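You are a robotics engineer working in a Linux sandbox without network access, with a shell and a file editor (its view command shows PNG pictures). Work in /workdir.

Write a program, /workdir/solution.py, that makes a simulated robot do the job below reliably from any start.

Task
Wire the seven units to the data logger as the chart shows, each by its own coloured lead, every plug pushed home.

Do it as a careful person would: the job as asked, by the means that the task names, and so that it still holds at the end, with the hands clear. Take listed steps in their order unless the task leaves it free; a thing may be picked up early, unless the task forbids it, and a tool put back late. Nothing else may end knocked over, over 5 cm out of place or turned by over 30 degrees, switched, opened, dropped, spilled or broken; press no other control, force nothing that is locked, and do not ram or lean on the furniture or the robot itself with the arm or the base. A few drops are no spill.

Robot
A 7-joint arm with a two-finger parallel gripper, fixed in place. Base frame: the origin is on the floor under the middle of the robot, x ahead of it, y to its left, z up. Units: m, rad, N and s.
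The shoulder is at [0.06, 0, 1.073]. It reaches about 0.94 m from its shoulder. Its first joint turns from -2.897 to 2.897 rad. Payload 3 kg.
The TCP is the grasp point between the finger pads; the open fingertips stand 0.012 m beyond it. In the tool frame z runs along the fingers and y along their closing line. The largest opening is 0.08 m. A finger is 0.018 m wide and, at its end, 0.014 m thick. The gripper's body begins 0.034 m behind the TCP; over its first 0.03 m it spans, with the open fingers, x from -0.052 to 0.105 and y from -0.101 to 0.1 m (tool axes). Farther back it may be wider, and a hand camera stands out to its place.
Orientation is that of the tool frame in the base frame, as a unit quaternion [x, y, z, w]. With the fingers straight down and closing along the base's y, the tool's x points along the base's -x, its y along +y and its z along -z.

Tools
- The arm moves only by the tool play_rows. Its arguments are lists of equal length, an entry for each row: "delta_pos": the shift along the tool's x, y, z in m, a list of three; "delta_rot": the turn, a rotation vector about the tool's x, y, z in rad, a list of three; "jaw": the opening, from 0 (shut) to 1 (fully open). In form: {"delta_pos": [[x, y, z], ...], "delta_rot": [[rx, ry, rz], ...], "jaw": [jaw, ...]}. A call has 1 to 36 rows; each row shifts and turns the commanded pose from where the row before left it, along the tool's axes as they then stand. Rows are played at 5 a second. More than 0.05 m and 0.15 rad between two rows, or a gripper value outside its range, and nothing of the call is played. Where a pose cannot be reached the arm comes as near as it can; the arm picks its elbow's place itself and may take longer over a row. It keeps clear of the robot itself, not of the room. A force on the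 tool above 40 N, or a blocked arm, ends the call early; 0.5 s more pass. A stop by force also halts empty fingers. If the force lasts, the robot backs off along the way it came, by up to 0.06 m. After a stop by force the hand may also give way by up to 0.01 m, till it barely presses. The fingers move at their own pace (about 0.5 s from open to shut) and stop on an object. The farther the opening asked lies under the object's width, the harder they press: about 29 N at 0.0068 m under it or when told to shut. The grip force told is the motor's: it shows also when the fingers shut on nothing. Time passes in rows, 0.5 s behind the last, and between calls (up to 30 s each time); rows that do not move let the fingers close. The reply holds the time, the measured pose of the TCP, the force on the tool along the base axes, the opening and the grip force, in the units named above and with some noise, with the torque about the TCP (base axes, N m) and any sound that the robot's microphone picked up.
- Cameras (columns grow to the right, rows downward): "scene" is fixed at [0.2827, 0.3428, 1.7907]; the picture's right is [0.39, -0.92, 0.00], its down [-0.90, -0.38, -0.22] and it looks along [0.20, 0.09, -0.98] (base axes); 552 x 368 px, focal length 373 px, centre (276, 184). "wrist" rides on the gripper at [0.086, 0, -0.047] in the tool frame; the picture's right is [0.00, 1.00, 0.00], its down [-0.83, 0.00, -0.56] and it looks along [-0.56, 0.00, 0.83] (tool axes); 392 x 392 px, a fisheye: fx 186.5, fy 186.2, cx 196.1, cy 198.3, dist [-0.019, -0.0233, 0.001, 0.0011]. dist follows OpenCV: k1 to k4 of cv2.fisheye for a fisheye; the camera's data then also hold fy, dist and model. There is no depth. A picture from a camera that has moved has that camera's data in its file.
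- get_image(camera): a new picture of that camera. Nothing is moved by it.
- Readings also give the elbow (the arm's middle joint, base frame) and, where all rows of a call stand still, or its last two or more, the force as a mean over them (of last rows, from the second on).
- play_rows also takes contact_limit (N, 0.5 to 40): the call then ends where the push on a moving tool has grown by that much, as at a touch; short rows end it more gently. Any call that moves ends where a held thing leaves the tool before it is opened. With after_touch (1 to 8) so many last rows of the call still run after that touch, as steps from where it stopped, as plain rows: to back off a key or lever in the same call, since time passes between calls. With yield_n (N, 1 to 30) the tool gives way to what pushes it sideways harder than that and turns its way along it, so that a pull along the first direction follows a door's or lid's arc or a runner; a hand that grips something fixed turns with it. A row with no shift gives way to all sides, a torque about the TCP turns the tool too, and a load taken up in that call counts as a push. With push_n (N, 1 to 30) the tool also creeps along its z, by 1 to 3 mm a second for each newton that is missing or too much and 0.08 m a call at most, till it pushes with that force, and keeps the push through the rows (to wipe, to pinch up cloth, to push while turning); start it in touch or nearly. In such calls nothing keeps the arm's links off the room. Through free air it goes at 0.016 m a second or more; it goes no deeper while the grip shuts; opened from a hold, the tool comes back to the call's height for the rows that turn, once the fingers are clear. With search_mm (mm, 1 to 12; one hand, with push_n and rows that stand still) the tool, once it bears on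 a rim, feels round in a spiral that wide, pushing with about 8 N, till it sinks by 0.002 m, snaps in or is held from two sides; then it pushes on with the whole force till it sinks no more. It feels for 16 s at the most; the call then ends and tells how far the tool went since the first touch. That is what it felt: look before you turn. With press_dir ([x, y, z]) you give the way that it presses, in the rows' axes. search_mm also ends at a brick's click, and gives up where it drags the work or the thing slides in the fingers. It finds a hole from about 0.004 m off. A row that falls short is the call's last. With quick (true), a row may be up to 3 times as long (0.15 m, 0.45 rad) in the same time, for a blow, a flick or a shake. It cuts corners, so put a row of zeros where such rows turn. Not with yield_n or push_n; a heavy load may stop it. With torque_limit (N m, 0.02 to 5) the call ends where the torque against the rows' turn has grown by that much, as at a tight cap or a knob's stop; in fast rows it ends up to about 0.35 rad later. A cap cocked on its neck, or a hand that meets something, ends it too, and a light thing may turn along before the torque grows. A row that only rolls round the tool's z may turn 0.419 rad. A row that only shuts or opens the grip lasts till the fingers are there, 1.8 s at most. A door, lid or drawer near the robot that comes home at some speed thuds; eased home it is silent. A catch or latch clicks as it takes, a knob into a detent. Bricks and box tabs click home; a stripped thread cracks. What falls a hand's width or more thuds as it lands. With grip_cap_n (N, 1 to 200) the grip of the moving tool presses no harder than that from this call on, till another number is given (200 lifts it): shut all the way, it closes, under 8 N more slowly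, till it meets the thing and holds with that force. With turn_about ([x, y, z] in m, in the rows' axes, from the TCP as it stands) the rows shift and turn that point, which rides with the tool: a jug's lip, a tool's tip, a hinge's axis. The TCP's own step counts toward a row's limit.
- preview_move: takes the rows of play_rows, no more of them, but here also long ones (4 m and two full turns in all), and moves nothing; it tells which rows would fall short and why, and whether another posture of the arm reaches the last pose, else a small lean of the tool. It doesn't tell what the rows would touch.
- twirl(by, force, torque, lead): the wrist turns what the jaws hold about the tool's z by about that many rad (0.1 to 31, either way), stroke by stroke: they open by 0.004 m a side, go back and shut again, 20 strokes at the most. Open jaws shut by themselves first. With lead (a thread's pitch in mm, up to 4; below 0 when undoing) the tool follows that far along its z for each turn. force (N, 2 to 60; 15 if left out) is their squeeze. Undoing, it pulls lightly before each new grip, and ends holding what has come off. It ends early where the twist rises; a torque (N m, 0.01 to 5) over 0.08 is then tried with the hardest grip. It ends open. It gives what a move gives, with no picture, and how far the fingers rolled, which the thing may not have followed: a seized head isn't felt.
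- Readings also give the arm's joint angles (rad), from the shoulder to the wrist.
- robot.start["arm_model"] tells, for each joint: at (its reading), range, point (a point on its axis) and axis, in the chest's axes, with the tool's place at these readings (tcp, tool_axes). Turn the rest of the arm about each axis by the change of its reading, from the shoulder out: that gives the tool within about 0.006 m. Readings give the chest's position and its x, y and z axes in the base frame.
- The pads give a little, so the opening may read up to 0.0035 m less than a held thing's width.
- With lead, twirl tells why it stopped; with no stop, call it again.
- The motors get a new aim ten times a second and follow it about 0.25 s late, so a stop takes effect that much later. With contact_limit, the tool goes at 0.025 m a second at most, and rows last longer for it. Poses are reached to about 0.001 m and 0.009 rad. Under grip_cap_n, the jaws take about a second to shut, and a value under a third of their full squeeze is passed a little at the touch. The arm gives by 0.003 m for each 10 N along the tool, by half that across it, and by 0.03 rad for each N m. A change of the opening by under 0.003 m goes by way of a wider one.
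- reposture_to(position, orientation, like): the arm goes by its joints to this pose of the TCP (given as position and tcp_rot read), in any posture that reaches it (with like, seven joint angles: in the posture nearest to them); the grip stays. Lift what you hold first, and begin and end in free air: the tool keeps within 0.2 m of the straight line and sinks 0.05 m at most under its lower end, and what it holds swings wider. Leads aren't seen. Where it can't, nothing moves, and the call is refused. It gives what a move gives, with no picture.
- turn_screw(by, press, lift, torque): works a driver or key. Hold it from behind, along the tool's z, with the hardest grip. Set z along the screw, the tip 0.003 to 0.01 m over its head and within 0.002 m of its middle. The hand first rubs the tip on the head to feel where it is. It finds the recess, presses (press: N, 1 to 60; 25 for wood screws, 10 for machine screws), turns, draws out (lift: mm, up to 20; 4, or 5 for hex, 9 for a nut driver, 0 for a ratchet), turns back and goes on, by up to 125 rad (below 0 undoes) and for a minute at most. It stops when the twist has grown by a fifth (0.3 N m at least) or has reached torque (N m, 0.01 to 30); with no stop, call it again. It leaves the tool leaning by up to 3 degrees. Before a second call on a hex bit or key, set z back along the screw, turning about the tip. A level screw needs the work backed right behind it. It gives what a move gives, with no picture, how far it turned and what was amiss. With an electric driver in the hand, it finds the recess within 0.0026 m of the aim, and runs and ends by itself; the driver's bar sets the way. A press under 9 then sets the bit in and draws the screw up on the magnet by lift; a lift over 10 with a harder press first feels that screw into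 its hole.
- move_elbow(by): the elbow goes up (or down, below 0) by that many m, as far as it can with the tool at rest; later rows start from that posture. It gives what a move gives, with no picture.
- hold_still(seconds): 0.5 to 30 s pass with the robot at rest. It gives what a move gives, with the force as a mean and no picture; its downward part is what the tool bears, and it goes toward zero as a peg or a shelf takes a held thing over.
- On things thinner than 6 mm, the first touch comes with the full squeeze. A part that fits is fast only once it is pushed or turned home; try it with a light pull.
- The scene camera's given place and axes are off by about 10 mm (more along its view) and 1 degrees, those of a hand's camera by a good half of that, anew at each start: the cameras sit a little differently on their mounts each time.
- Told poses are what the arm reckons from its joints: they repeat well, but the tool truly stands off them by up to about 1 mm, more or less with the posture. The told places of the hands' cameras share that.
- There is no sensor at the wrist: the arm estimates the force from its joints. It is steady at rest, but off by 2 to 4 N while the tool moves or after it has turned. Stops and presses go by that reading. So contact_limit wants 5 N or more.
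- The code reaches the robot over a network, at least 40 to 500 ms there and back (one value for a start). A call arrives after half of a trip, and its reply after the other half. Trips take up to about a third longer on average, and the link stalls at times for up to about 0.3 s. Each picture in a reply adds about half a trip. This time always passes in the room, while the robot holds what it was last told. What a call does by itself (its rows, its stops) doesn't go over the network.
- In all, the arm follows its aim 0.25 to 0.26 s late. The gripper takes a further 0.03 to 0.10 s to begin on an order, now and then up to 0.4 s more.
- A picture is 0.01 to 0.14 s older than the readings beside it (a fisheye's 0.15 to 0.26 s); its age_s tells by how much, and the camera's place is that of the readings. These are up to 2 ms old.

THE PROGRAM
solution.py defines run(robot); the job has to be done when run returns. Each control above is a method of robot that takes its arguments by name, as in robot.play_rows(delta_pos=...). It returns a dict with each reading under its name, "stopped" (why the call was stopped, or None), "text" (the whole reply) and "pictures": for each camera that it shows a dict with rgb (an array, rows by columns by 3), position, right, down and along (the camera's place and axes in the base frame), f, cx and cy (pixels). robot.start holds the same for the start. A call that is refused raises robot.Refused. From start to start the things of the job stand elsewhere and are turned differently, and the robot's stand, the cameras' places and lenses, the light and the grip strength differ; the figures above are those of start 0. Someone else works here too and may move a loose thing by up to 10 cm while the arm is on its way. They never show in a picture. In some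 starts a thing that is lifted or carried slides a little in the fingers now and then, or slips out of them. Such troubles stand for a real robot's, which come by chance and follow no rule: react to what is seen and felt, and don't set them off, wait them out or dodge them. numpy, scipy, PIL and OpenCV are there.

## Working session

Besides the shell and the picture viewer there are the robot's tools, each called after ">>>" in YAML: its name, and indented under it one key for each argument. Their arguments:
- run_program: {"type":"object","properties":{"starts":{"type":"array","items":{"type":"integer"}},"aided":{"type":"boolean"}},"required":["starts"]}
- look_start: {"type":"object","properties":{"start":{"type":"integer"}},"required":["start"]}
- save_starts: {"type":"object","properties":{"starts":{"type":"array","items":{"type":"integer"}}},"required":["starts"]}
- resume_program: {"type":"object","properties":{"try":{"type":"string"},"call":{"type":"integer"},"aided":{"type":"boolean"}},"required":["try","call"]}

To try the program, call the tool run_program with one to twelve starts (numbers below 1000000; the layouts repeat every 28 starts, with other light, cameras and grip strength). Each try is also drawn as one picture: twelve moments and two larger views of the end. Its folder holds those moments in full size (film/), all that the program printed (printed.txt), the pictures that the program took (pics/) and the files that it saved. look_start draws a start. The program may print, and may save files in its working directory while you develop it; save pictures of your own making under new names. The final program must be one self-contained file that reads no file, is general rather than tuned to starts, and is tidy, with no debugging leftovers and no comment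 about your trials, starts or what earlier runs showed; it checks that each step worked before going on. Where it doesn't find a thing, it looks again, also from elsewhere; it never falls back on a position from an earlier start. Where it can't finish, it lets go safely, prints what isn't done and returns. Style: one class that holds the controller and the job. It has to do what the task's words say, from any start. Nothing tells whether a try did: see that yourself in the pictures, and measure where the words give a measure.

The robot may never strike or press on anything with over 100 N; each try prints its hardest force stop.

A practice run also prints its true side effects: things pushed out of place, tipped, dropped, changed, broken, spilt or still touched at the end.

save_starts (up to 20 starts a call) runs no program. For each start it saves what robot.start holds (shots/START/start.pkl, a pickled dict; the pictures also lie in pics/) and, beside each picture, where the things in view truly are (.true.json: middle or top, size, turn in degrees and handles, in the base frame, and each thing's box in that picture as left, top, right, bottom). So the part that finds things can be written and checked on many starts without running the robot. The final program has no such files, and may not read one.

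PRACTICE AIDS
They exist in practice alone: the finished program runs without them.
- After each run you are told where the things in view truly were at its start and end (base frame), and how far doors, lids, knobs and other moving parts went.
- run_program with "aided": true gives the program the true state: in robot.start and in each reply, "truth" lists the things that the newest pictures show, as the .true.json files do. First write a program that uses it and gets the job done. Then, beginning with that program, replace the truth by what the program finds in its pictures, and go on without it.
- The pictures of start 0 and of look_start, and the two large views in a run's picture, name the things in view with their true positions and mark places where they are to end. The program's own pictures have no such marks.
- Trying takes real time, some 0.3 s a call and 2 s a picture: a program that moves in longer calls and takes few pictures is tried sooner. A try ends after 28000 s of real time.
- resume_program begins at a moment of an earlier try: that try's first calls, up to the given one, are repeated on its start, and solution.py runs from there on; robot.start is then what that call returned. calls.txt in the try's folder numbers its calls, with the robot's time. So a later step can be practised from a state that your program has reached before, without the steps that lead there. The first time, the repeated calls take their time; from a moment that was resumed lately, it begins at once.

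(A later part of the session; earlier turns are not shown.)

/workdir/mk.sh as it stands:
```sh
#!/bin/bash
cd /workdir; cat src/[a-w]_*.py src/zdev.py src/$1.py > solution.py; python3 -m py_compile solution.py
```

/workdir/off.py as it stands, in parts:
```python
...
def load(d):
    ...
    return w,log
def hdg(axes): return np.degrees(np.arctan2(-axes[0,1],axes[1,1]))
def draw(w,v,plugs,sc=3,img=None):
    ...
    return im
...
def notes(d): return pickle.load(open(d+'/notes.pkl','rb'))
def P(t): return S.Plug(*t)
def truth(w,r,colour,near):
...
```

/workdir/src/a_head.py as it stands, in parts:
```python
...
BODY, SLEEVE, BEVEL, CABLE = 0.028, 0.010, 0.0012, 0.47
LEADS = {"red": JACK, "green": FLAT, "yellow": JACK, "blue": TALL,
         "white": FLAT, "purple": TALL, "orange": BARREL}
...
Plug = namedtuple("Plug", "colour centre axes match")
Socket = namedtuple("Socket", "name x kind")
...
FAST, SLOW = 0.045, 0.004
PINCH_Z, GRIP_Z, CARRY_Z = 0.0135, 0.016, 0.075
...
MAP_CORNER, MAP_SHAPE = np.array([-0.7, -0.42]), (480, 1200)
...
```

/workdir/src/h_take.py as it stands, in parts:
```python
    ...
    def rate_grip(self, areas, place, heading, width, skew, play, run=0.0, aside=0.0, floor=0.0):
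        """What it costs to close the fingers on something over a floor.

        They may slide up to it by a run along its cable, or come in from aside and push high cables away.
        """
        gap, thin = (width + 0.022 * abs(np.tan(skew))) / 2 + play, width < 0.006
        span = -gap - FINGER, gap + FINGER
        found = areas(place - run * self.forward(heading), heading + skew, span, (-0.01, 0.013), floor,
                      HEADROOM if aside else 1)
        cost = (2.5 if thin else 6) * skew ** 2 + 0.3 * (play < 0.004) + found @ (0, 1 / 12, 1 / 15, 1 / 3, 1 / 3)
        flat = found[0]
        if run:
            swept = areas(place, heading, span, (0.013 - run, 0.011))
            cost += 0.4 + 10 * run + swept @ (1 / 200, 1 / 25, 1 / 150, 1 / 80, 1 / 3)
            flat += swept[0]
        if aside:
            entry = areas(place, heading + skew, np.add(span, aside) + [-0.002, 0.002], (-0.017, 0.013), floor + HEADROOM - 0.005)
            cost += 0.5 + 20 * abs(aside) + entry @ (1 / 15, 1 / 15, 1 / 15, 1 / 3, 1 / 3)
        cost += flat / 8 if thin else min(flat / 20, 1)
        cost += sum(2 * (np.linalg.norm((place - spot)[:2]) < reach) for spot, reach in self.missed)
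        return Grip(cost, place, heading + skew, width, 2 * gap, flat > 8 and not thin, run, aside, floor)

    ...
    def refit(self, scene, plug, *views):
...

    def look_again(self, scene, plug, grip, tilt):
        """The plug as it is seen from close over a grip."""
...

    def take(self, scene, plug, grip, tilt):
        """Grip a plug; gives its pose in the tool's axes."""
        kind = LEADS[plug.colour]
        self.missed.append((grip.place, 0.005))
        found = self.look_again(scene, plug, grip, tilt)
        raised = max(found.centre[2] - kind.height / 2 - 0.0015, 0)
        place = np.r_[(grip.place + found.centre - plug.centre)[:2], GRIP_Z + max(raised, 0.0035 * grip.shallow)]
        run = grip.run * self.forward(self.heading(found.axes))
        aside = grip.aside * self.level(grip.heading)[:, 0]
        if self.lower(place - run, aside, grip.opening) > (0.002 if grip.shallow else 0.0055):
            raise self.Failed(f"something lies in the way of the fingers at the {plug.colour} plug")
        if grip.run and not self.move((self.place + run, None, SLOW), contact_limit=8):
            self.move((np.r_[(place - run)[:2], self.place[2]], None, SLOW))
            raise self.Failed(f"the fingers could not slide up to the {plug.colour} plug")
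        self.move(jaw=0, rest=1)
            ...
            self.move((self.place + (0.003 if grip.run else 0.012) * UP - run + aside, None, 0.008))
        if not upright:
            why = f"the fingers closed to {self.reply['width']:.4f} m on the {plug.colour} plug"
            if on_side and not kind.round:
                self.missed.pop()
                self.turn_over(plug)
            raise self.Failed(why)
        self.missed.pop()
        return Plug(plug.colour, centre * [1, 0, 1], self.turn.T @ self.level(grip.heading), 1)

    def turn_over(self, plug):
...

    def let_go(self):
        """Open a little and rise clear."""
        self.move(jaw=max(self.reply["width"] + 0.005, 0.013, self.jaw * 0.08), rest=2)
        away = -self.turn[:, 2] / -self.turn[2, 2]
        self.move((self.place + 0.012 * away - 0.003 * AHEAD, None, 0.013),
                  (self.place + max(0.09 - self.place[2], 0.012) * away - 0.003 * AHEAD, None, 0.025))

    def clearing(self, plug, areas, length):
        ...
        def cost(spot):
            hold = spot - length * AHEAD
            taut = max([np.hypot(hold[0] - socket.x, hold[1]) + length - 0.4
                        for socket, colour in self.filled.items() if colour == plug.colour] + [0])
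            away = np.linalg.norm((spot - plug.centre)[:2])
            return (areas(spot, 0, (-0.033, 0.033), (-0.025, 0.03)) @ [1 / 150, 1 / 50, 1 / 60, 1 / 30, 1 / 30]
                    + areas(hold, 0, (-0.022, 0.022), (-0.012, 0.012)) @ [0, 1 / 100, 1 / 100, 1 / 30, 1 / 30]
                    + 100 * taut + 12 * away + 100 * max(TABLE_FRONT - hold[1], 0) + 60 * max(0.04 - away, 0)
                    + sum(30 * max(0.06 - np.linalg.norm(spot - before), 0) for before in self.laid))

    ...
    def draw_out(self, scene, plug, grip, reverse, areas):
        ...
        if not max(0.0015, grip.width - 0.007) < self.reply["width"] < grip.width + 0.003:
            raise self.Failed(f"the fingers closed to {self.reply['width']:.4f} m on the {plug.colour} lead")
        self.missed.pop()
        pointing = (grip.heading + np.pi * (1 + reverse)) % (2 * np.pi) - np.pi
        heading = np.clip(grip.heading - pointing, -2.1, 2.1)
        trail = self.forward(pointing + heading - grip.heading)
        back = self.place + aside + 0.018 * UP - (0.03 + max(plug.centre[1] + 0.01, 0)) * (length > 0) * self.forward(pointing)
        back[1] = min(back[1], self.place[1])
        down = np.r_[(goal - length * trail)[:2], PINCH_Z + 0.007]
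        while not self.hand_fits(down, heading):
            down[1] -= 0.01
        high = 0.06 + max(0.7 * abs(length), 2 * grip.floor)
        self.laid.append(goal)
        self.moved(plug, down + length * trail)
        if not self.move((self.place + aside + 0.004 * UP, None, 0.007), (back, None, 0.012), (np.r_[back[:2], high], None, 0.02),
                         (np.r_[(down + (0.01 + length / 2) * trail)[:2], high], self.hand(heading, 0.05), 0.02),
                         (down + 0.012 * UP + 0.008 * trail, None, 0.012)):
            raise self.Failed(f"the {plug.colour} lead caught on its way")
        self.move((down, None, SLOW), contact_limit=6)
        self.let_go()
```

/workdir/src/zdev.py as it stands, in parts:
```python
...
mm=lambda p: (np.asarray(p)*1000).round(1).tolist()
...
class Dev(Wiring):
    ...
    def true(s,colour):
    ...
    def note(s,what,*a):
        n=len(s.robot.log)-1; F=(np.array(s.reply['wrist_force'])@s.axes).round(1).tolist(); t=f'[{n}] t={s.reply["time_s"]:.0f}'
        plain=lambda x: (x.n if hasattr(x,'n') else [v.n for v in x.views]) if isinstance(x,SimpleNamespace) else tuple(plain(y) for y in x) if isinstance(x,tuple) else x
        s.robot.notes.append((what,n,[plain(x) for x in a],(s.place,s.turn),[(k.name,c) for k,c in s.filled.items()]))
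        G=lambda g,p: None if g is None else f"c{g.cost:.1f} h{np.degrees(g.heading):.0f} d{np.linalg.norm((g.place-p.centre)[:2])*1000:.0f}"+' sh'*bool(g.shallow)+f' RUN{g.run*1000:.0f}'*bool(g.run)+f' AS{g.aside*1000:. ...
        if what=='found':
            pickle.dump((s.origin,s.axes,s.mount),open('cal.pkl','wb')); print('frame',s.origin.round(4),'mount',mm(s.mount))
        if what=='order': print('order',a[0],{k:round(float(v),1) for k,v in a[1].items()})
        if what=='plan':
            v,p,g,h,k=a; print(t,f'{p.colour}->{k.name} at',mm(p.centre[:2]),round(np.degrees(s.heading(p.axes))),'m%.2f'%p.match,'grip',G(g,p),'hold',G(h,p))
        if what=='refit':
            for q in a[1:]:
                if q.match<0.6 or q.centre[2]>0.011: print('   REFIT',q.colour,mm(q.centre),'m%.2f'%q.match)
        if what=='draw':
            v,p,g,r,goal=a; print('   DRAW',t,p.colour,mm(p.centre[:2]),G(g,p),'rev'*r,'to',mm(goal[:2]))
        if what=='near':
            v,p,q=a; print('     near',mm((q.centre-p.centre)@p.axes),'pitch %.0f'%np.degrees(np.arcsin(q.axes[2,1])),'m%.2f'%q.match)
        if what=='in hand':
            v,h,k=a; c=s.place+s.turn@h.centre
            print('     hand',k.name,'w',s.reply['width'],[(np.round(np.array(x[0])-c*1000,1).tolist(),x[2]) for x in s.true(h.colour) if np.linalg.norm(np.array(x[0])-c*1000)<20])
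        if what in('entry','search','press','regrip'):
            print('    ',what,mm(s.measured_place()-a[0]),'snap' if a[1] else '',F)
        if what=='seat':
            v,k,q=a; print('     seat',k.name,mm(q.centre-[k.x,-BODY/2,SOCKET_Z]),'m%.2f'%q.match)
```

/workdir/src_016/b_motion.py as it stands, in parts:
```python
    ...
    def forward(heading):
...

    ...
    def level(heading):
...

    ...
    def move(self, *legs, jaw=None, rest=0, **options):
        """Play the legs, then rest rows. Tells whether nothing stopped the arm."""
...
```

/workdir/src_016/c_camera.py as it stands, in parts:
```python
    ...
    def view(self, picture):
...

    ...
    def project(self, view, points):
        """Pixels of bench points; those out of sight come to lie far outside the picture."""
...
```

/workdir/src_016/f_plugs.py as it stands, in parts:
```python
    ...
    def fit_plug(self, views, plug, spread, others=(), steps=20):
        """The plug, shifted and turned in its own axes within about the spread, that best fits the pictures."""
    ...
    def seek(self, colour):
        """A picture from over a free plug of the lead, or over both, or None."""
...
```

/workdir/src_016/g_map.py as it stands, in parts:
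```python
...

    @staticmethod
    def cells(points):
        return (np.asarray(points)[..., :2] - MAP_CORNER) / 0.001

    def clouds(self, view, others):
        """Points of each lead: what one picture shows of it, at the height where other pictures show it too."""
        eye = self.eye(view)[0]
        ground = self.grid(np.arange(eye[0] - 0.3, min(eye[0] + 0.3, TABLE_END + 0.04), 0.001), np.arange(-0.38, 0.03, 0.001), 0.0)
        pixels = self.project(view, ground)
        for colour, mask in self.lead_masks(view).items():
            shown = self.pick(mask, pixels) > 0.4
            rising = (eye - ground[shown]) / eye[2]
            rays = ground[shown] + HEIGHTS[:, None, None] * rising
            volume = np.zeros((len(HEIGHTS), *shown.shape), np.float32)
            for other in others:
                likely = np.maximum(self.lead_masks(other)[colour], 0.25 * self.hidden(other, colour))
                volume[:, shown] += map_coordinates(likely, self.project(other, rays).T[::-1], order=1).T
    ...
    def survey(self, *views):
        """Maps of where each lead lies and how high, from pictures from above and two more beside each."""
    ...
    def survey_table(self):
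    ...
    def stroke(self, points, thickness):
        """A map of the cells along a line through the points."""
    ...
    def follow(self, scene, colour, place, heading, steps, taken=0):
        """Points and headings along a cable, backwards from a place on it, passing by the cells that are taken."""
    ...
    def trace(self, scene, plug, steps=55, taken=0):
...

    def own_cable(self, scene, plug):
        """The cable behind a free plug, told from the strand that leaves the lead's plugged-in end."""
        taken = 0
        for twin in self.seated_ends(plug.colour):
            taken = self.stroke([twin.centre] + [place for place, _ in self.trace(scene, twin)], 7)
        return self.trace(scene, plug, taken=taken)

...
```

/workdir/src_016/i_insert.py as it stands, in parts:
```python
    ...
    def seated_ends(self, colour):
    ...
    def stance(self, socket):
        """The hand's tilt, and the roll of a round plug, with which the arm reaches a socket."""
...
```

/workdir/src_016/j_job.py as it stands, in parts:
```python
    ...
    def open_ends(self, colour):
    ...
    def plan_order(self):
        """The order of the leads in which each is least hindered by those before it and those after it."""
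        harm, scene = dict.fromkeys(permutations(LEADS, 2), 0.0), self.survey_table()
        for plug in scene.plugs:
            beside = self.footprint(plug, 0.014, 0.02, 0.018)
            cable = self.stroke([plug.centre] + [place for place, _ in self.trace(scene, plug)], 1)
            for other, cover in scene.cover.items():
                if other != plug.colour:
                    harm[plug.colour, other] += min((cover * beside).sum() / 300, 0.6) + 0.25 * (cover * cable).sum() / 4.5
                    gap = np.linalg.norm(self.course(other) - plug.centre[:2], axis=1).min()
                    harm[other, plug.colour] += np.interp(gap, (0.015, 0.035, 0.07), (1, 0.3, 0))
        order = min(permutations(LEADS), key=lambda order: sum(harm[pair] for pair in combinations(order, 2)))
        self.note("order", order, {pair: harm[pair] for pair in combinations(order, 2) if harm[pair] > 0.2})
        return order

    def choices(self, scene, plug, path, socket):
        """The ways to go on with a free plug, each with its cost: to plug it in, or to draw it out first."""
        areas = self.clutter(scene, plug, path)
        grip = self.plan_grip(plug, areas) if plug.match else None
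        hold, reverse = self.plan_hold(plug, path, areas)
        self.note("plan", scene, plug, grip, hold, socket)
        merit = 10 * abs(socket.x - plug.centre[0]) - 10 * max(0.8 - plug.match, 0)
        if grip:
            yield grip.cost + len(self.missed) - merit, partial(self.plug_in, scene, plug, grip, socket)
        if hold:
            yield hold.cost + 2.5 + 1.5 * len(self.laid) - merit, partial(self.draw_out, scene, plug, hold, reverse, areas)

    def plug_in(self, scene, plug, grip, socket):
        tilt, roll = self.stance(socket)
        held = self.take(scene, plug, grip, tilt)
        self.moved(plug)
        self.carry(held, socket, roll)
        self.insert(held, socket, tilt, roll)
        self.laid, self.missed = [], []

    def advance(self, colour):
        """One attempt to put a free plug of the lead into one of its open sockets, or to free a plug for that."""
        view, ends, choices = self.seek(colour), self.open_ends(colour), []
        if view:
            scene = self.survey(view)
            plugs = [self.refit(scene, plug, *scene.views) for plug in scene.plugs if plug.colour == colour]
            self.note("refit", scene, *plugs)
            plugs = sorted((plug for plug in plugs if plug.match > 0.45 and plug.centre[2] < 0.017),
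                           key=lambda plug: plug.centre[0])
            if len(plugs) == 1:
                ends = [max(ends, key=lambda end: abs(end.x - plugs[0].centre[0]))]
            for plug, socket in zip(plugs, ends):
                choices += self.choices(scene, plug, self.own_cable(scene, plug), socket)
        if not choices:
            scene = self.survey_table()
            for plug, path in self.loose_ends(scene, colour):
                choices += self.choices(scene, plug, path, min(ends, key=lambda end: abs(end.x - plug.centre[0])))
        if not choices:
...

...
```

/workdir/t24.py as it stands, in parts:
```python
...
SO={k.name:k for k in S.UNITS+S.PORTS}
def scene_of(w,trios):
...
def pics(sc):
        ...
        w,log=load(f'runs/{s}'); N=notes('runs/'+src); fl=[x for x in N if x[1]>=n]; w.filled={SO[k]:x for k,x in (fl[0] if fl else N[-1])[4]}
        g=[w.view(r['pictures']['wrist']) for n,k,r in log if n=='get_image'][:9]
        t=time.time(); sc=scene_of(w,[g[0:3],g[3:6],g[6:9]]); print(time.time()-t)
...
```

View /workdir/v/a.png

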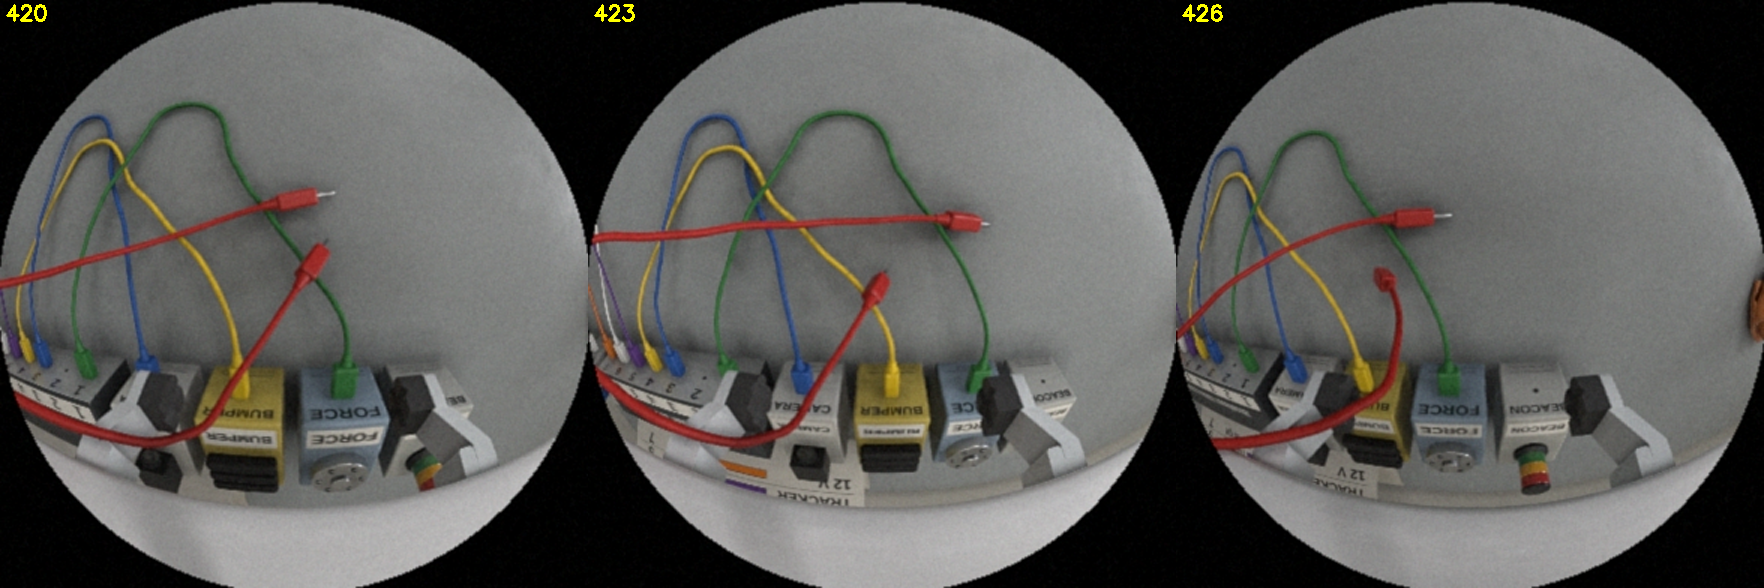

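```bash
cd /workdir && cat > t30.py <<'E'
from t24 import *
import glob
rows=[]
for d in sorted(glob.glob('runs/016*')):
    w,log=load(d); N=notes(d)
    for i,(what,n,args,pose,fl) in enumerate(N):
        if what!='in hand': continue
        v=w.view(log[args[0]][2]['pictures']['wrist']); h=P(args[1]); k=S.Socket(*args[2][:2],S.LEADS[h.colour])
        p=S.Plug(h.colour,pose[0]+pose[1]@h.centre,pose[1]@h.axes,1)
        t=truth(w,log[args[0]][2],h.colour,p.centre)
        if t is None: continue
        fin=[x for x in N[i+1:i+5] if x[0] in('entry','search')]
        rows.append((d,n,w,v,p,t,len(fin)>1 and fin[1][0]=='search',pose))
pickle.dump([(d,n,(w.origin,w.axes,w.mount),v,tuple(p),t,s,pose) for d,n,w,v,p,t,s,pose in rows],open('v/inhand.pkl','wb'))
ims=[]
for d,n,w,v,p,t,s,pose in rows:
    e=(t[0]-p.centre)*1000
    if s or abs(e[2])>1.5: print(d[9:],n,p.colour,e.round(1),t[1]['tilt'],'search'*s)
    if abs(e[2])>2.0 or len(ims)<3:
        im=draw(w,v,[p],4); c=(w.project(v,p.centre)*4).astype(int); im=im[c[1]-200:c[1]+130,c[0]-140:c[0]+140].copy(); cv2.putText(im,f'{n} {e[2]:.1f} {t[1]["tilt"]}',(5,20),0,0.6,(0,255,255),2); ims.append(im)
print(len(rows)); ims=ims[:12]
while len(ims)%6: ims.append(ims[0]*0)
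cv2.imwrite('v/a.png',np.vstack([np.hstack(ims[i:i+6]) for i in range(0,len(ims),6)]))
E
python3 t30.py
```

```text
start11 70 blue [-0.2  1.7 -1.8] 90 
start11 170 red [-0.4  2.7 -1.8] 90 
start11 195 red [ 0.3  1.5 -2.8] 90 search
start11 284 yellow [-1.4  1.4 -1.8] 90 
start11 359 white [-1.1 -0.7 -1.8] 91 
start11 403 white [-0.8 -0.5  1.2] 81 search
start11 432 green [ 0.1 -0.3 -1.8] 90 
start11 457 green [-0.5 -1.3 -1.8] 90 
start29 225 yellow [-0.3  1.7  1.7] 90 
start29 250 yellow [-0.5  2.2  1.7] 90 
start29 297 blue [0.1 3.3 2.7] 98 search
start29 366 green [-0.3 -2.   1.7] 91 
start33 142 yellow [-0.6  1.8 -1.5] 90 
start33 192 blue [ 0.2  0.9 -1.5] 91 
start33 244 red [ 0.4  0.6 -1.5] 91 
start33 335 green [ 1.7 -1.7  1.5] 74 search
start33 426 white [ 0.  -1.9 -1.5] 90 
start34 167 white [-0.   0.2 -0.4] 88 search
start34 596 red [-0.3  3.  -2.4] 78 search
start34 762 white [-0.2 -1.3  3.6] 74 search
start34 817 white [1.4 4.4 2.6] 55 search
start34 992 red [-0.4  1.7 -2.9] 89 
start35 407 white [0.1 4.1 4.2] 63 search
start35 449 white [-0.6  1.9  4.2] 65 search
start9 117 yellow [ 1.2  2.4 -2.2] 91 
start9 142 yellow [ 1.7  2.1 -2.2] 91 
start9 167 white [ 1.6  0.5 -1.2] 90 search
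start9 261 blue [ 1.8 -0.8 -2.2] 88 
start9 286 red [ 1.3 -0.3 -3.2] 90 
start9 352 red [ 0.6  2.9 -2.2] 90 
start9 377 green [ 0.4 -2.1 -2.2] 92 search
start9 402 green [ 0.5 -1.8 -1.2] 91 search
63
```

View /workdir/v/a.png

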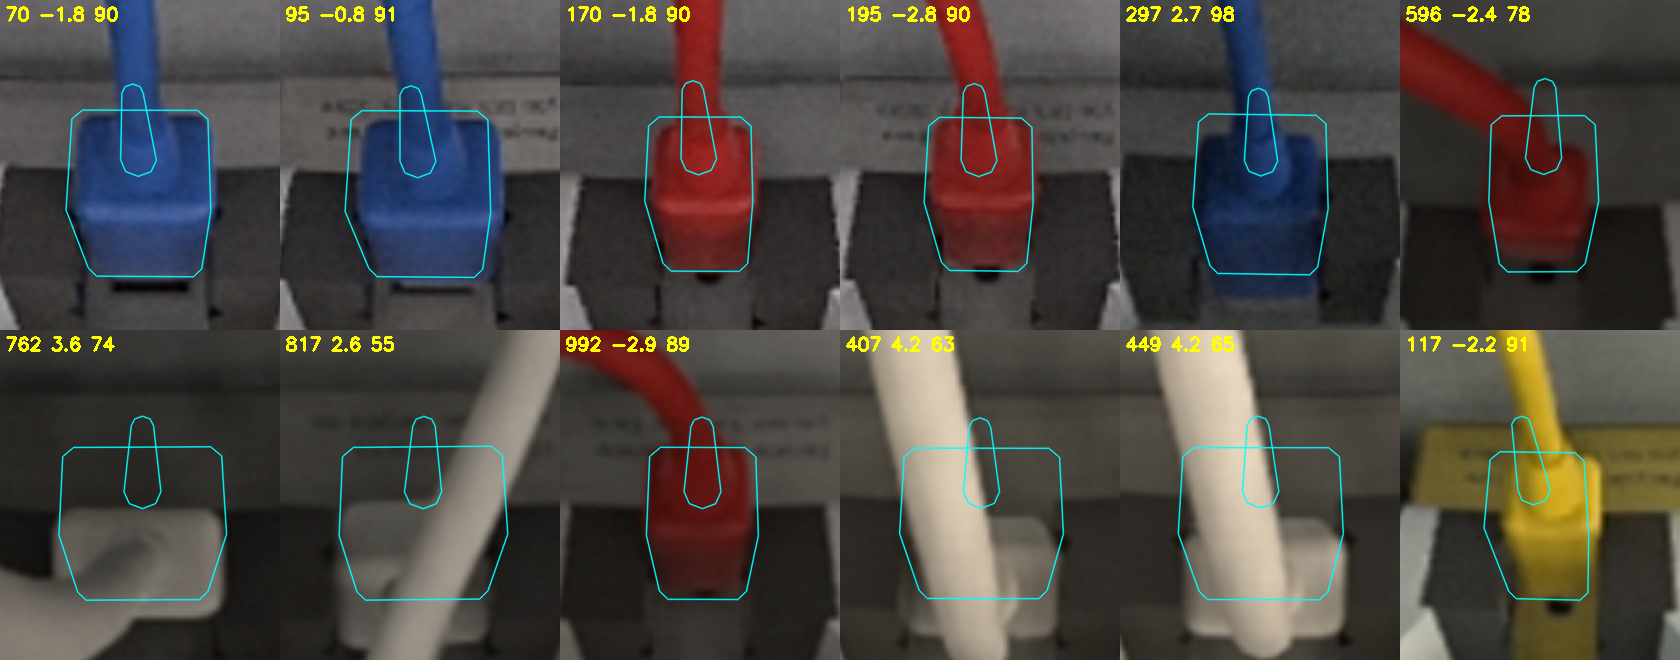

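```bash
cd /workdir && cat > t31.py <<'E'
from t24 import *
import glob
for d in sorted(glob.glob('runs/016*')):
    w,log=load(d); N=notes(d)
    for i,(what,n,args,pose,fl) in enumerate(N):
        if what!='near': continue
        q=P(args[2]); t=truth(w,log[n][2],q.colour,q.centre)
        if t is None: continue
        pitch=np.degrees(np.arcsin(q.axes[2,1])); z=q.centre[2]-S.LEADS[q.colour].height/2
        if abs(t[1]['tilt']-90)>3 or abs(pitch)>6 or z>0.002:
            nxt=N[i+1][0] if i+1<len(N) else ''
            print(d[9:],n,q.colour,'fit z %.1f pitch %.0f m%.2f'%(z*1000,pitch,q.match),'| true z %.1f'%((t[0][2]-S.LEADS[q.colour].height/2)*1000),t[1]['tilt']-90,nxt)
E
python3 t31.py
```

```text
start11 89 blue fit z -2.0 pitch 7 m0.96 | true z -1.8 0 in hand
start11 397 white fit z -0.1 pitch 2 m0.99 | true z 0.2 -10 in hand
start29 291 blue fit z 7.4 pitch 4 m0.87 | true z 7.7 7 in hand
start29 428 red fit z -10.0 pitch 16 m0.76 | true z 0.7 -1 refit
start33 329 green fit z 2.0 pitch -11 m0.92 | true z 2.5 -17 in hand
start34 273 white fit z 7.6 pitch -11 m0.48 | true z 1.6 0 refit
start34 587 red fit z 4.7 pitch -10 m0.86 | true z 3.6 -15 in hand
start34 756 white fit z 1.5 pitch -2 m0.93 | true z 2.6 -15 in hand
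start34 811 white fit z 6.5 pitch -20 m0.71 | true z 7.6 -33 in hand
start34 838 white fit z 3.8 pitch 5 m0.92 | true z 3.6 0 refit
start34 862 white fit z 7.5 pitch -22 m0.83 | true z 9.6 -34 refit
start34 882 white fit z 2.1 pitch 4 m0.77 | true z 3.6 0 refit
start34 1148 white fit z 3.1 pitch 8 m0.61 | true z 1.6 0 refit
start34 1173 white fit z 2.6 pitch 5 m0.68 | true z 1.6 0 refit
start34 1195 white fit z 4.5 pitch -6 m0.71 | true z 1.6 0 seat
start35 401 white fit z 3.3 pitch -11 m0.86 | true z 5.2 -27 in hand
start35 443 white fit z 2.1 pitch -6 m0.96 | true z 5.2 -25 in hand
```

```bash
cd /workdir && cat > t32.py <<'E'
from t24 import *
import gzip
out=[]
for s in sys.argv[1:]:
    w,log=load('runs/'+s); N=notes('runs/'+s)
    for i,(what,n,args,pose,fl) in enumerate(N):
        if what!='near': continue
        p=P(args[1]); q=P(args[2]); t=truth(w,log[n][2],q.colour,q.centre)
        if t is None: continue
        pl=[x for x in N[:i] if x[0]=='plan'][-1]
        w.filled={SO[k]:c for k,c in fl}
        for c in S.LEADS:
            ks=[k for k,cc in w.filled.items() if cc==c]
            w.chart[c]=tuple(ks+[k for k in w.chart[c] if k not in ks and (k in S.UNITS)!=any((q in S.UNITS) for q in ks) ])[:2] if ks else w.chart[c]
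        vs=[w.view(log[k][2]['pictures']['wrist']) for k in pl[2][0]]
        if len(vs)>3: continue
        sc=scene_of(w,[vs]); path=w.own_cable(sc,p)
        near=w.view(log[n][2]['pictures']['wrist'])
        others=[o for o in sc.plugs if np.linalg.norm(o.centre-p.centre)>0.012]
        f=w.fit_plug([*vs,near],p,[0.004,0.004,0.005,0.25,0,0.1],others)
        print(s[9:],n,p.colour,'true',t[1]['tilt']-90,'z%.1f'%((t[0][2]-S.LEADS[q.colour].height/2)*1000),'| fit4 %.0f z%.1f'%(np.degrees(np.arcsin(f.axes[2,1])),(f.centre[2]-S.LEADS[q.colour].height/2)*1000),'| path',[round(x[2]*1000) for x,_ in path[:6]],flush=True)
E
(python3 t32.py 016_start34 016_start9 016_start11 > v/p1.txt & python3 t32.py 016_start29 016_start33 016_start35 > v/p2.txt; wait); cat v/p1.txt v/p2.txt | awk '{print}' | sort -k5,5n | cut -c1-110
```

```text
34 862 white true -34 z9.6 | fit4 -26 z8.5 | path [35, 37, 38, 38, 37, 35]
34 811 white true -33 z7.6 | fit4 -21 z6.9 | path [35, 37, 38, 38, 36, 34]
35 401 white true -27 z5.2 | fit4 -15 z4.3 | path [25, 27, 29, 30, 30, 30]
35 443 white true -25 z5.2 | fit4 -17 z5.0 | path [25, 27, 28, 29, 30, 30]
33 329 green true -17 z2.5 | fit4 -13 z2.8 | path [18, 19, 20, 22, 22, 22]
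34 587 red true -15 z3.6 | fit4 -11 z4.8 | path [18, 17, 18, 18, 18, 19]
34 756 white true -15 z2.6 | fit4 -7 z2.9 | path [20, 22, 24, 25, 27, 28]
11 397 white true -10 z0.2 | fit4 -5 z1.5 | path [14, 14, 15, 15, 15, 15]
11 214 yellow true -2 z-1.8 | fit4 0 z-0.1 | path [7, 7, 7, 7, 7, 7]
29 428 red true -1 z0.7 | fit4 17 z-5.0 | path []
34 502 red true -1 z-1.4 | fit4 1 z0.0 | path [6, 7, 7, 7, 7, 7]
11 164 red true 0 z-1.8 | fit4 3 z-0.9 | path [5, 5, 5, 4, 4, 4]
11 189 red true 0 z-1.8 | fit4 1 z-0.9 | path [6, 5, 5, 5, 5, 5]
11 278 yellow true 0 z-1.8 | fit4 3 z-1.1 | path [6, 6, 6, 6, 6, 6]
11 353 white true 0 z-1.8 | fit4 3 z-1.0 | path [5, 5, 5, 5, 4, 4]
11 424 green true 0 z-1.8 | fit4 0 z-0.2 | path [6, 6, 5, 5, 5, 4]
11 451 green true 0 z-1.8 | fit4 -1 z-1.0 | path [5, 5, 5, 5, 4, 4]
11 64 blue true 0 z-1.8 | fit4 3 z-0.9 | path [7, 6, 6, 6, 6, 5]
11 89 blue true 0 z-1.8 | fit4 3 z-1.0 | path [7, 7, 6, 6, 6, 5]
29 112 white true 0 z0.7 | fit4 1 z0.8 | path [8, 8, 7, 7, 6, 6]
29 137 white true 0 z0.7 | fit4 1 z1.2 | path [7, 7, 7, 7, 6, 5]
29 219 yellow true 0 z0.7 | fit4 3 z-0.4 | path [6, 6, 6, 6, 6, 6]
29 244 yellow true 0 z0.7 | fit4 4 z-0.4 | path [7, 6, 6, 6, 6, 5]
29 315 blue true 0 z0.7 | fit4 -2 z-0.1 | path [9, 9, 8, 8, 8, 7]
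29 335 blue true 0 z0.7 | fit4 5 z-0.2 | path [7, 7, 6, 6, 6, 6]
29 360 green true 0 z0.7 | fit4 1 z-0.3 | path [6, 5, 6, 6, 6, 5]
29 385 green true 0 z0.7 | fit4 -3 z-0.2 | path [9, 8, 8, 8, 7, 7]
29 465 red true 0 z0.7 | fit4 3 z-0.1 | path [7, 7, 7, 8, 8, 8]
29 509 red true 0 z0.7 | fit4 1 z0.1 | path [8, 8, 8, 9, 9, 9]
33 111 yellow true 0 z-1.5 | fit4 2 z-0.5 | path [6, 6, 6, 5, 5, 5]
33 136 yellow true 0 z-1.5 | fit4 4 z-0.6 | path [6, 6, 5, 5, 5, 4]
33 161 blue true 0 z-1.5 | fit4 3 z-0.6 | path [7, 7, 7, 6, 6, 6]
33 186 blue true 0 z-1.5 | fit4 4 z-0.6 | path [6, 6, 6, 6, 5, 5]
33 211 red true 0 z-1.5 | fit4 4 z-0.2 | path [6, 6, 6, 5, 5, 5]
33 238 red true 0 z-1.5 | fit4 4 z-0.1 | path [6, 6, 6, 5, 5, 5]
33 263 green true 0 z-1.5 | fit4 1 z-0.2 | path [6, 6, 6, 5, 4, 4]
33 376 white true 0 z-1.5 | fit4 1 z0.3 | path [7, 6, 6, 6, 6, 6]
33 400 white true 0 z-1.5 | fit4 -4 z-0.3 | path [6, 6, 6, 5, 5, 5]
33 420 white true 0 z-1.5 | fit4 1 z0.4 | path [6, 6, 6, 6, 5, 5]
34 1148 white true 0 z1.6 | fit4 10 z3.1 | path [10, 10, 9, 8, 9, 9]
34 1173 white true 0 z1.6 | fit4 -3 z0.5 | path [9, 8, 8, 8, 7, 6]
34 1195 white true 0 z1.6 | fit4 -7 z4.0 | path [10, 10, 10, 9, 8, 8]
34 161 white true 0 z-1.4 | fit4 -0 z-0.6 | path [7, 6, 6, 6, 6, 5]
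34 273 white true 0 z1.6 | fit4 -9 z6.0 | path [12, 12, 12, 12, 11, 11]
34 338 blue true 0 z-1.4 | fit4 3 z-0.6 | path [7, 7, 6, 6, 5, 5]
34 363 blue true 0 z-1.4 | fit4 2 z-0.8 | path [8, 8, 7, 6, 6, 5]
34 388 green true 0 z-1.4 | fit4 -0 z-0.9 | path [5, 5, 5, 4, 4, 4]
34 413 green true 0 z-1.4 | fit4 2 z-0.8 | path [4, 4, 4, 3, 3, 3]
34 463 red true 0 z-1.4 | fit4 -0 z-1.2 | path [6, 6, 6, 6, 6, 6]
34 61 yellow true 0 z-1.4 | fit4 3 z-0.6 | path [6, 6, 5, 5, 4, 4]
34 734 white true 0 z1.6 | fit4 -4 z0.9 | path [11, 11, 11, 11, 11, 11]
34 838 white true 0 z3.6 | fit4 4 z3.7 | path [13, 13, 13, 12, 11, 10]
34 86 yellow true 0 z-1.4 | fit4 2 z-1.6 | path [4, 4, 4, 4, 4, 3]
34 882 white true 0 z3.6 | fit4 -2 z2.3 | path [11, 11, 11, 11, 11, 10]
34 986 red true 0 z-1.4 | fit4 4 z-0.8 | path [6, 6, 6, 7, 7, 8]
35 114 blue true 0 z-0.8 | fit4 1 z-1.0 | path [7, 7, 7, 6, 6, 6]
35 139 blue true 0 z-0.8 | fit4 2 z-1.1 | path [7, 7, 7, 7, 6, 6]
35 164 green true 0 z-0.8 | fit4 -2 z-0.9 | path [7, 6, 6, 6, 5, 5]
35 208 green true 0 z-0.8 | fit4 3 z-1.4 | path [5, 5, 5, 5, 5, 4]
35 233 red true 0 z-0.8 | fit4 -2 z-0.0 | path [6, 6, 6, 5, 4, 4]
35 277 red true 0 z-0.8 | fit4 3 z-1.1 | path [5, 5, 5, 4, 4, 4]
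35 354 white true 0 z-0.8 | fit4 -1 z-0.5 | path [6, 6, 6, 6, 6, 5]
35 64 yellow true 0 z-0.8 | fit4 2 z-0.5 | path [7, 7, 6, 6, 6, 6]
35 89 yellow true 0 z-0.8 | fit4 -0 z-1.3 | path [4, 4, 4, 3, 3, 3]
9 111 yellow true 0 z-2.2 | fit4 2 z-0.5 | path [6, 6, 5, 5, 5, 4]
9 136 yellow true 0 z-2.2 | fit4 5 z-0.9 | path [5, 5, 5, 5, 5, 4]
9 161 white true 0 z-2.2 | fit4 4 z-0.0 | path [7, 6, 5, 5, 6, 5]
9 205 white true 0 z-2.2 | fit4 3 z-0.1 | path [7, 6, 6, 6, 5, 5]
9 230 blue true 0 z-2.2 | fit4 1 z-1.1 | path [8, 8, 8, 7, 7, 7]
9 255 blue true 0 z-2.2 | fit4 2 z-1.5 | path [7, 7, 6, 6, 5, 5]
9 280 red true 0 z-2.2 | fit4 2 z-1.2 | path [6, 6, 6, 5, 5, 5]
9 346 red true 0 z-2.2 | fit4 -5 z-0.2 | path [6, 6, 7, 6, 5, 5]
9 371 green true 0 z-2.2 | fit4 4 z-0.7 | path [7, 6, 6, 6, 5, 5]
9 396 green true 0 z-2.2 | fit4 -1 z-0.1 | path [6, 5, 5, 5, 4, 4]
29 291 blue true 7 z7.7 | fit4 4 z7.5 | path [11, 11, 10, 8, 7, 6]
```

```bash
cd /workdir && python3 - <<'E'
p='src/h_take.py'; s=open(p).read()
def rep(a,b):
    global s
    assert s.count(a)==1,(s.count(a),a)
    s=s.replace(a,b)
rep('''    def take(self, scene, plug, grip, tilt):
        """Grip a plug; gives its pose in the tool's axes."""
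        kind = LEADS[plug.colour]
        self.missed.append((grip.place, 0.005))
        found = self.look_again(scene, plug, grip, tilt)
        raised = max(found.centre[2] - kind.height / 2 - 0.0015, 0)
''','''    @staticmethod
    def stoop(plug, path):
        """By how much a plug's middle is raised and its nose dips, going by the height of its cable."""
        kind, behind = LEADS[plug.colour], BODY / 2 + SLEEVE + 0.004
        rise = path[0][0][2] - kind.height / 2 if path else 0.0
        rise *= rise > 0.004
        slope = min(rise / (behind + BODY / 2), (rise + 0.0035) / (behind + BODY / 2 + kind.tip + 0.003))
        raised = max(plug.centre[2] - kind.height / 2 - 0.0015, rise - behind * slope)
        return raised, np.arcsin(np.clip((rise - raised) / behind, 0, 0.5))

    def take(self, scene, plug, path, grip, tilt):
        """Grip a plug; gives its pose in the tool's axes."""
        kind, (raised, dip) = LEADS[plug.colour], self.stoop(plug, path)
        self.missed.append((grip.place, 0.005))
        found = self.look_again(scene, plug, grip, max(tilt - dip, 0.03))
''')
rep('''        return Plug(plug.colour, centre * [1, 0, 1], self.turn.T @ self.level(grip.heading), 1)
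''','''        axes = Rotation.from_euler("xz", [-dip, grip.heading]).as_matrix()
        return Plug(plug.colour, centre * [1, 0, 1], self.turn.T @ axes, 1)
''')
rep("cost += sum(2 * (np","cost += sum(3 * (np")
rep('''    def let_go(self):
        """Open a little and rise clear."""
        self.move(jaw=max(self.reply["width"] + 0.005, 0.013, self.jaw * 0.08), rest=2)
''','''    def let_go(self, opening=0.013):
        """Open a little and rise clear."""
        self.move(jaw=max(self.reply["width"] + 0.005, opening, self.jaw * 0.08), rest=2)
''')
rep('''            taut = max([np.hypot(hold[0] - socket.x, hold[1]) + length - 0.4
''','''            taut = max([np.hypot(hold[0] - socket.x, hold[1]) + max(length, 0.2 * (plug.match == 0)) - 0.4
''')
rep('''        down = np.r_[(goal - length * trail)[:2], PINCH_Z + 0.007]
''','''        down = np.r_[(goal - length * trail)[:2], PINCH_Z + np.interp(length, (0.035, 0.06, 0.12), (0.007, 0.02, 0.032))]
''')
rep('''        self.move((down, None, SLOW), contact_limit=6)
        self.let_go()
''','''        self.move((down, None, SLOW), contact_limit=6)
        # A cable may spring up between the fingers; they open wide so as not to take it along.
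        self.let_go(np.interp(length, (0.035, 0.06), (0.013, 0.06)))
''')
open(p,'w').write(s)

p='src/j_job.py'; s=open(p).read()
rep("0.25 * (cover * cable).sum() / 4.5","(cover * cable).sum() / 10")
rep('''    def choices(self, scene, plug, path, socket):
        """The ways to go on with a free plug, each with its cost: to plug it in, or to draw it out first."""
''','''    def socket_for(self, plug, twins):
        """The open socket that suits a plug best, and what it costs to cross its twin or to shut that in."""
        def bother(socket):
            other = [end for end in self.chart[plug.colour] if end != socket][0]
            return sum(3 * ((twin.centre[0] - plug.centre[0]) * (other.x - socket.x) < 0)
                       + 6 * (abs(twin.centre[0] - socket.x) < 0.04 and twin.centre[1] > -0.075) for twin in twins)

        socket = min(self.open_ends(plug.colour), key=lambda socket: bother(socket) - abs(socket.x - plug.centre[0]))
        return socket, bother(socket)

    def choices(self, scene, plug, path, twins=()):
        """The ways to go on with a free plug, each with its cost: to plug it in, or to draw it out first."""
        socket, bother = self.socket_for(plug, twins)
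''')
rep('''        merit = 10 * abs(socket.x - plug.centre[0]) - 10 * max(0.8 - plug.match, 0)
        if grip:
            yield grip.cost + len(self.missed) - merit, partial(self.plug_in, scene, plug, grip, socket)
''','''        merit = 10 * abs(socket.x - plug.centre[0]) * (not bother) - 10 * max(0.8 - plug.match, 0)
        if grip:
            yield grip.cost + bother + len(self.missed) - merit, partial(self.plug_in, scene, plug, path, grip, socket)
''')
rep('''    def plug_in(self, scene, plug, grip, socket):
        tilt, roll = self.stance(socket)
        held = self.take(scene, plug, grip, tilt)
''','''    def plug_in(self, scene, plug, path, grip, socket):
        tilt, roll = self.stance(socket)
        held = self.take(scene, plug, path, grip, tilt)
''')
a=s.index("        view, ends, choices = self.seek"); b=s.index("        if not choices:\n            raise")
s=s[:a]+'''        view, choices = self.seek(colour), []
        if view:
            scene = self.survey(view)
            plugs = [self.refit(scene, plug, *scene.views) for plug in scene.plugs if plug.colour == colour]
            self.note("refit", scene, *plugs)
            for plug in plugs:
                path, twins = self.own_cable(scene, plug), [twin for twin in plugs if twin is not plug]
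                if plug.match > 0.45 and plug.centre[2] < 0.017:
                    choices += self.choices(scene, plug, path, twins)
                elif plug.match > 0.3 and len(path) > 10:
                    choices += self.choices(scene, plug._replace(match=0), path)
        if not choices:
            scene = self.survey_table()
            for plug, path in self.loose_ends(scene, colour):
                choices += self.choices(scene, plug, path)
'''+s[b:]
open(p,'w').write(s)

p='src/g_map.py'; s=open(p).read()
a=s.index("    def own_cable(")
s=s[:a]+'''    def seated_strand(self, scene, colour, steps=55):
        """The cable that leaves a lead's plugged-in end, and a map of the cells of its first half."""
        for twin in self.seated_ends(colour):
            path = self.trace(scene, twin, steps)
            return path, self.stroke([twin.centre] + [place for place, _ in path[:55]], 7)
        return [], 0

    def own_cable(self, scene, plug):
        """The cable behind a free plug, told from the strand that leaves the lead's plugged-in end."""
        return self.trace(scene, plug, taken=self.seated_strand(scene, plug.colour)[1])

    def both_ways(self, scene, colour, taken):
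        """The paths to either side from a place on the longest piece of a cable that is not taken."""
        cable = cv2.morphologyEx(np.uint8(scene.cover[colour] * (1 - taken) > 0.6), cv2.MORPH_OPEN, np.ones((3, 3)))
        _, labels, stats, _ = cv2.connectedComponentsWithStats(cable)
        if stats[1:, cv2.CC_STAT_AREA].max(initial=0) < 80:
            return []
        cells = np.argwhere(labels == 1 + stats[1:, cv2.CC_STAT_AREA].argmax())
        middle = cells[len(cells) // 8]
        way = np.linalg.svd(cells[np.linalg.norm(cells - middle, axis=1) < 10] - middle)[2][0]
        start = np.r_[MAP_CORNER + 0.001 * middle[::-1], scene.height[colour][tuple(middle)]]
        one, other = (self.follow(scene, colour, start, np.arctan2(-way[1], way[0]) + turn, 130, taken)
                      for turn in (0, np.pi))
        whole = [(place, heading + np.pi) for place, heading in other[::-1]] + one
        return [whole, [(place, heading + np.pi) for place, heading in whole[::-1]]] if whole else []

    def loose_ends(self, scene, colour):
        """The free plugs of a lead, each with its cable, found by following the cable to its ends."""
        strand, taken = self.seated_strand(scene, colour, 130)
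        paths = self.both_ways(scene, colour, taken) if len(strand) < 95 else []
        if strand:
            joint = strand[:55][-1][0]
            paths = [max(paths, key=lambda path: np.linalg.norm(path[-1][0] - joint), default=strand[55:])]
        for path in paths:
            unseen = np.clip(CABLE + BODY + SLEEVE - 0.004 * (len(path) + len(strand[:55])), 0, 0.06)
            path = [(place, (heading + 2 * np.pi) % (2 * np.pi) - np.pi) for place, heading in path[::-1]]
            if len(path) > 12:
                end, heading = path[0][0], path[2][1]
                hidden = unseen * (end[1] > -0.01)
                yield (Plug(colour, end + (hidden - BODY / 2) * self.forward(heading), self.level(heading), 0),
                       path[max(round((BODY + SLEEVE - hidden) / 0.004), 0):][:55])
'''
open(p,'w').write(s)
p='src/zdev.py'; s=open(p).read()
rep('''        if what=='in hand':''','''        if what=='freed':
            up=[x for c in LEADS if s.open_ends(c) for x in s.true(c) if x[0][2]>15 and x[0][1]<-20]
            if up: print('   HOOKED?',t,up)
        if what=='in hand':''')
rep("print('     hand',k.name,","print('     hand',k.name,'tilt %.0f'%np.degrees(np.arcsin(s.turn[1,2])),")
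open(p,'w').write(s)
p='src/h_take.py'; s=open(p).read()
rep('''(0.013, 0.06)))
''','''(0.013, 0.06)))
        self.note("freed")
''')
open(p,'w').write(s)
E
./mk.sh x2; cat > t33.py <<'E'
from t24 import *
ims=[]
def one(w,sc):
    col,hm=pics(sc); col=col//2
    for c in S.LEADS:
        if w.open_ends(c):
            for p,path in w.loose_ends(sc,c):
                print(c,mm(p.centre),round(hdg(p.axes)),len(path))
                cv2.circle(col,tuple(w.cells(p.centre).astype(int).tolist()),7,(255,255,255),1)
                cv2.line(col,tuple(w.cells(p.centre).astype(int).tolist()),tuple(w.cells(p.centre+0.02*p.axes[:,1]).astype(int).tolist()),(255,255,255),1)
                for q,_ in path: cv2.circle(col,tuple(w.cells(q).astype(int).tolist()),1,(255,255,255),-1)
    ims.append(col[90:460,220:1100][::-1])
for s,src,n in (('013_start7','012_start7',512),('014_start1','012_start1',400),('015_start4','012_start4',290)):
    w,log=load(f'runs/{s}'); N=notes('runs/'+src); fl=[x for x in N if x[1]>=n]; w.filled={SO[k]:x for k,x in (fl[0] if fl else N[-1])[4]}
    for c in S.LEADS:
        ks=[k for k,cc in w.filled.items() if cc==c]
        w.chart[c]=tuple(ks+[k for k in w.chart[c] if k not in ks and (k in S.UNITS)!=any((q in S.UNITS) for q in ks) ])[:2] if ks else w.chart[c]
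    g=[w.view(r['pictures']['wrist']) for n,k,r in log if n=='get_image'][:9]; one(w,scene_of(w,[g[0:3],g[3:6],g[6:9]]))
w,log=load('runs/016_start34'); N=notes('runs/016_start34')
for n in (928,1041):
    x=[x for x in N if x[0]=='plan' and x[1]==n][0]; w.filled={SO[k]:c for k,c in x[4]}
    for c in S.LEADS:
        ks=[k for k,cc in w.filled.items() if cc==c]
        w.chart[c]=tuple(ks+[k for k in w.chart[c] if k not in ks and (k in S.UNITS)!=any((q in S.UNITS) for q in ks) ])[:2] if ks else w.chart[c]
    g=[w.view(log[k][2]['pictures']['wrist']) for k in x[2][0]]; one(w,scene_of(w,[g[0:3],g[3:6],g[6:9]]))
ims.append(ims[0]*0)
cv2.imwrite('v/a.png',np.vstack([np.hstack(ims[i:i+2]) for i in range(0,len(ims),2)]))
E
python3 t33.py
```

```text
red [-287.7, -291.0, 2.3] 175 41
red [-264.6, -116.9, 6.9] 6 41
green [-423.6, -55.1, 5.4] 42 55
green [-376.7, -34.7, 1.8] 11 55
purple [234.3, -14.4, 4.0] -31 55
purple [32.1, -34.2, 26.0] -3 55
red [-211.7, 45.5, 11.2] -17 55
red [-242.9, -76.7, 7.6] -28 55
red [-286.0, -61.0, 6.2] -23 55
orange [253.9, -70.3, 2.7] -26 55
red [-82.6, -228.8, 1.6] -102 55
white [235.2, -54.8, 11.1] -13 42
white [-119.1, -110.0, 59.3] 63 55
white [82.4, -51.1, 29.0] -94 55
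```

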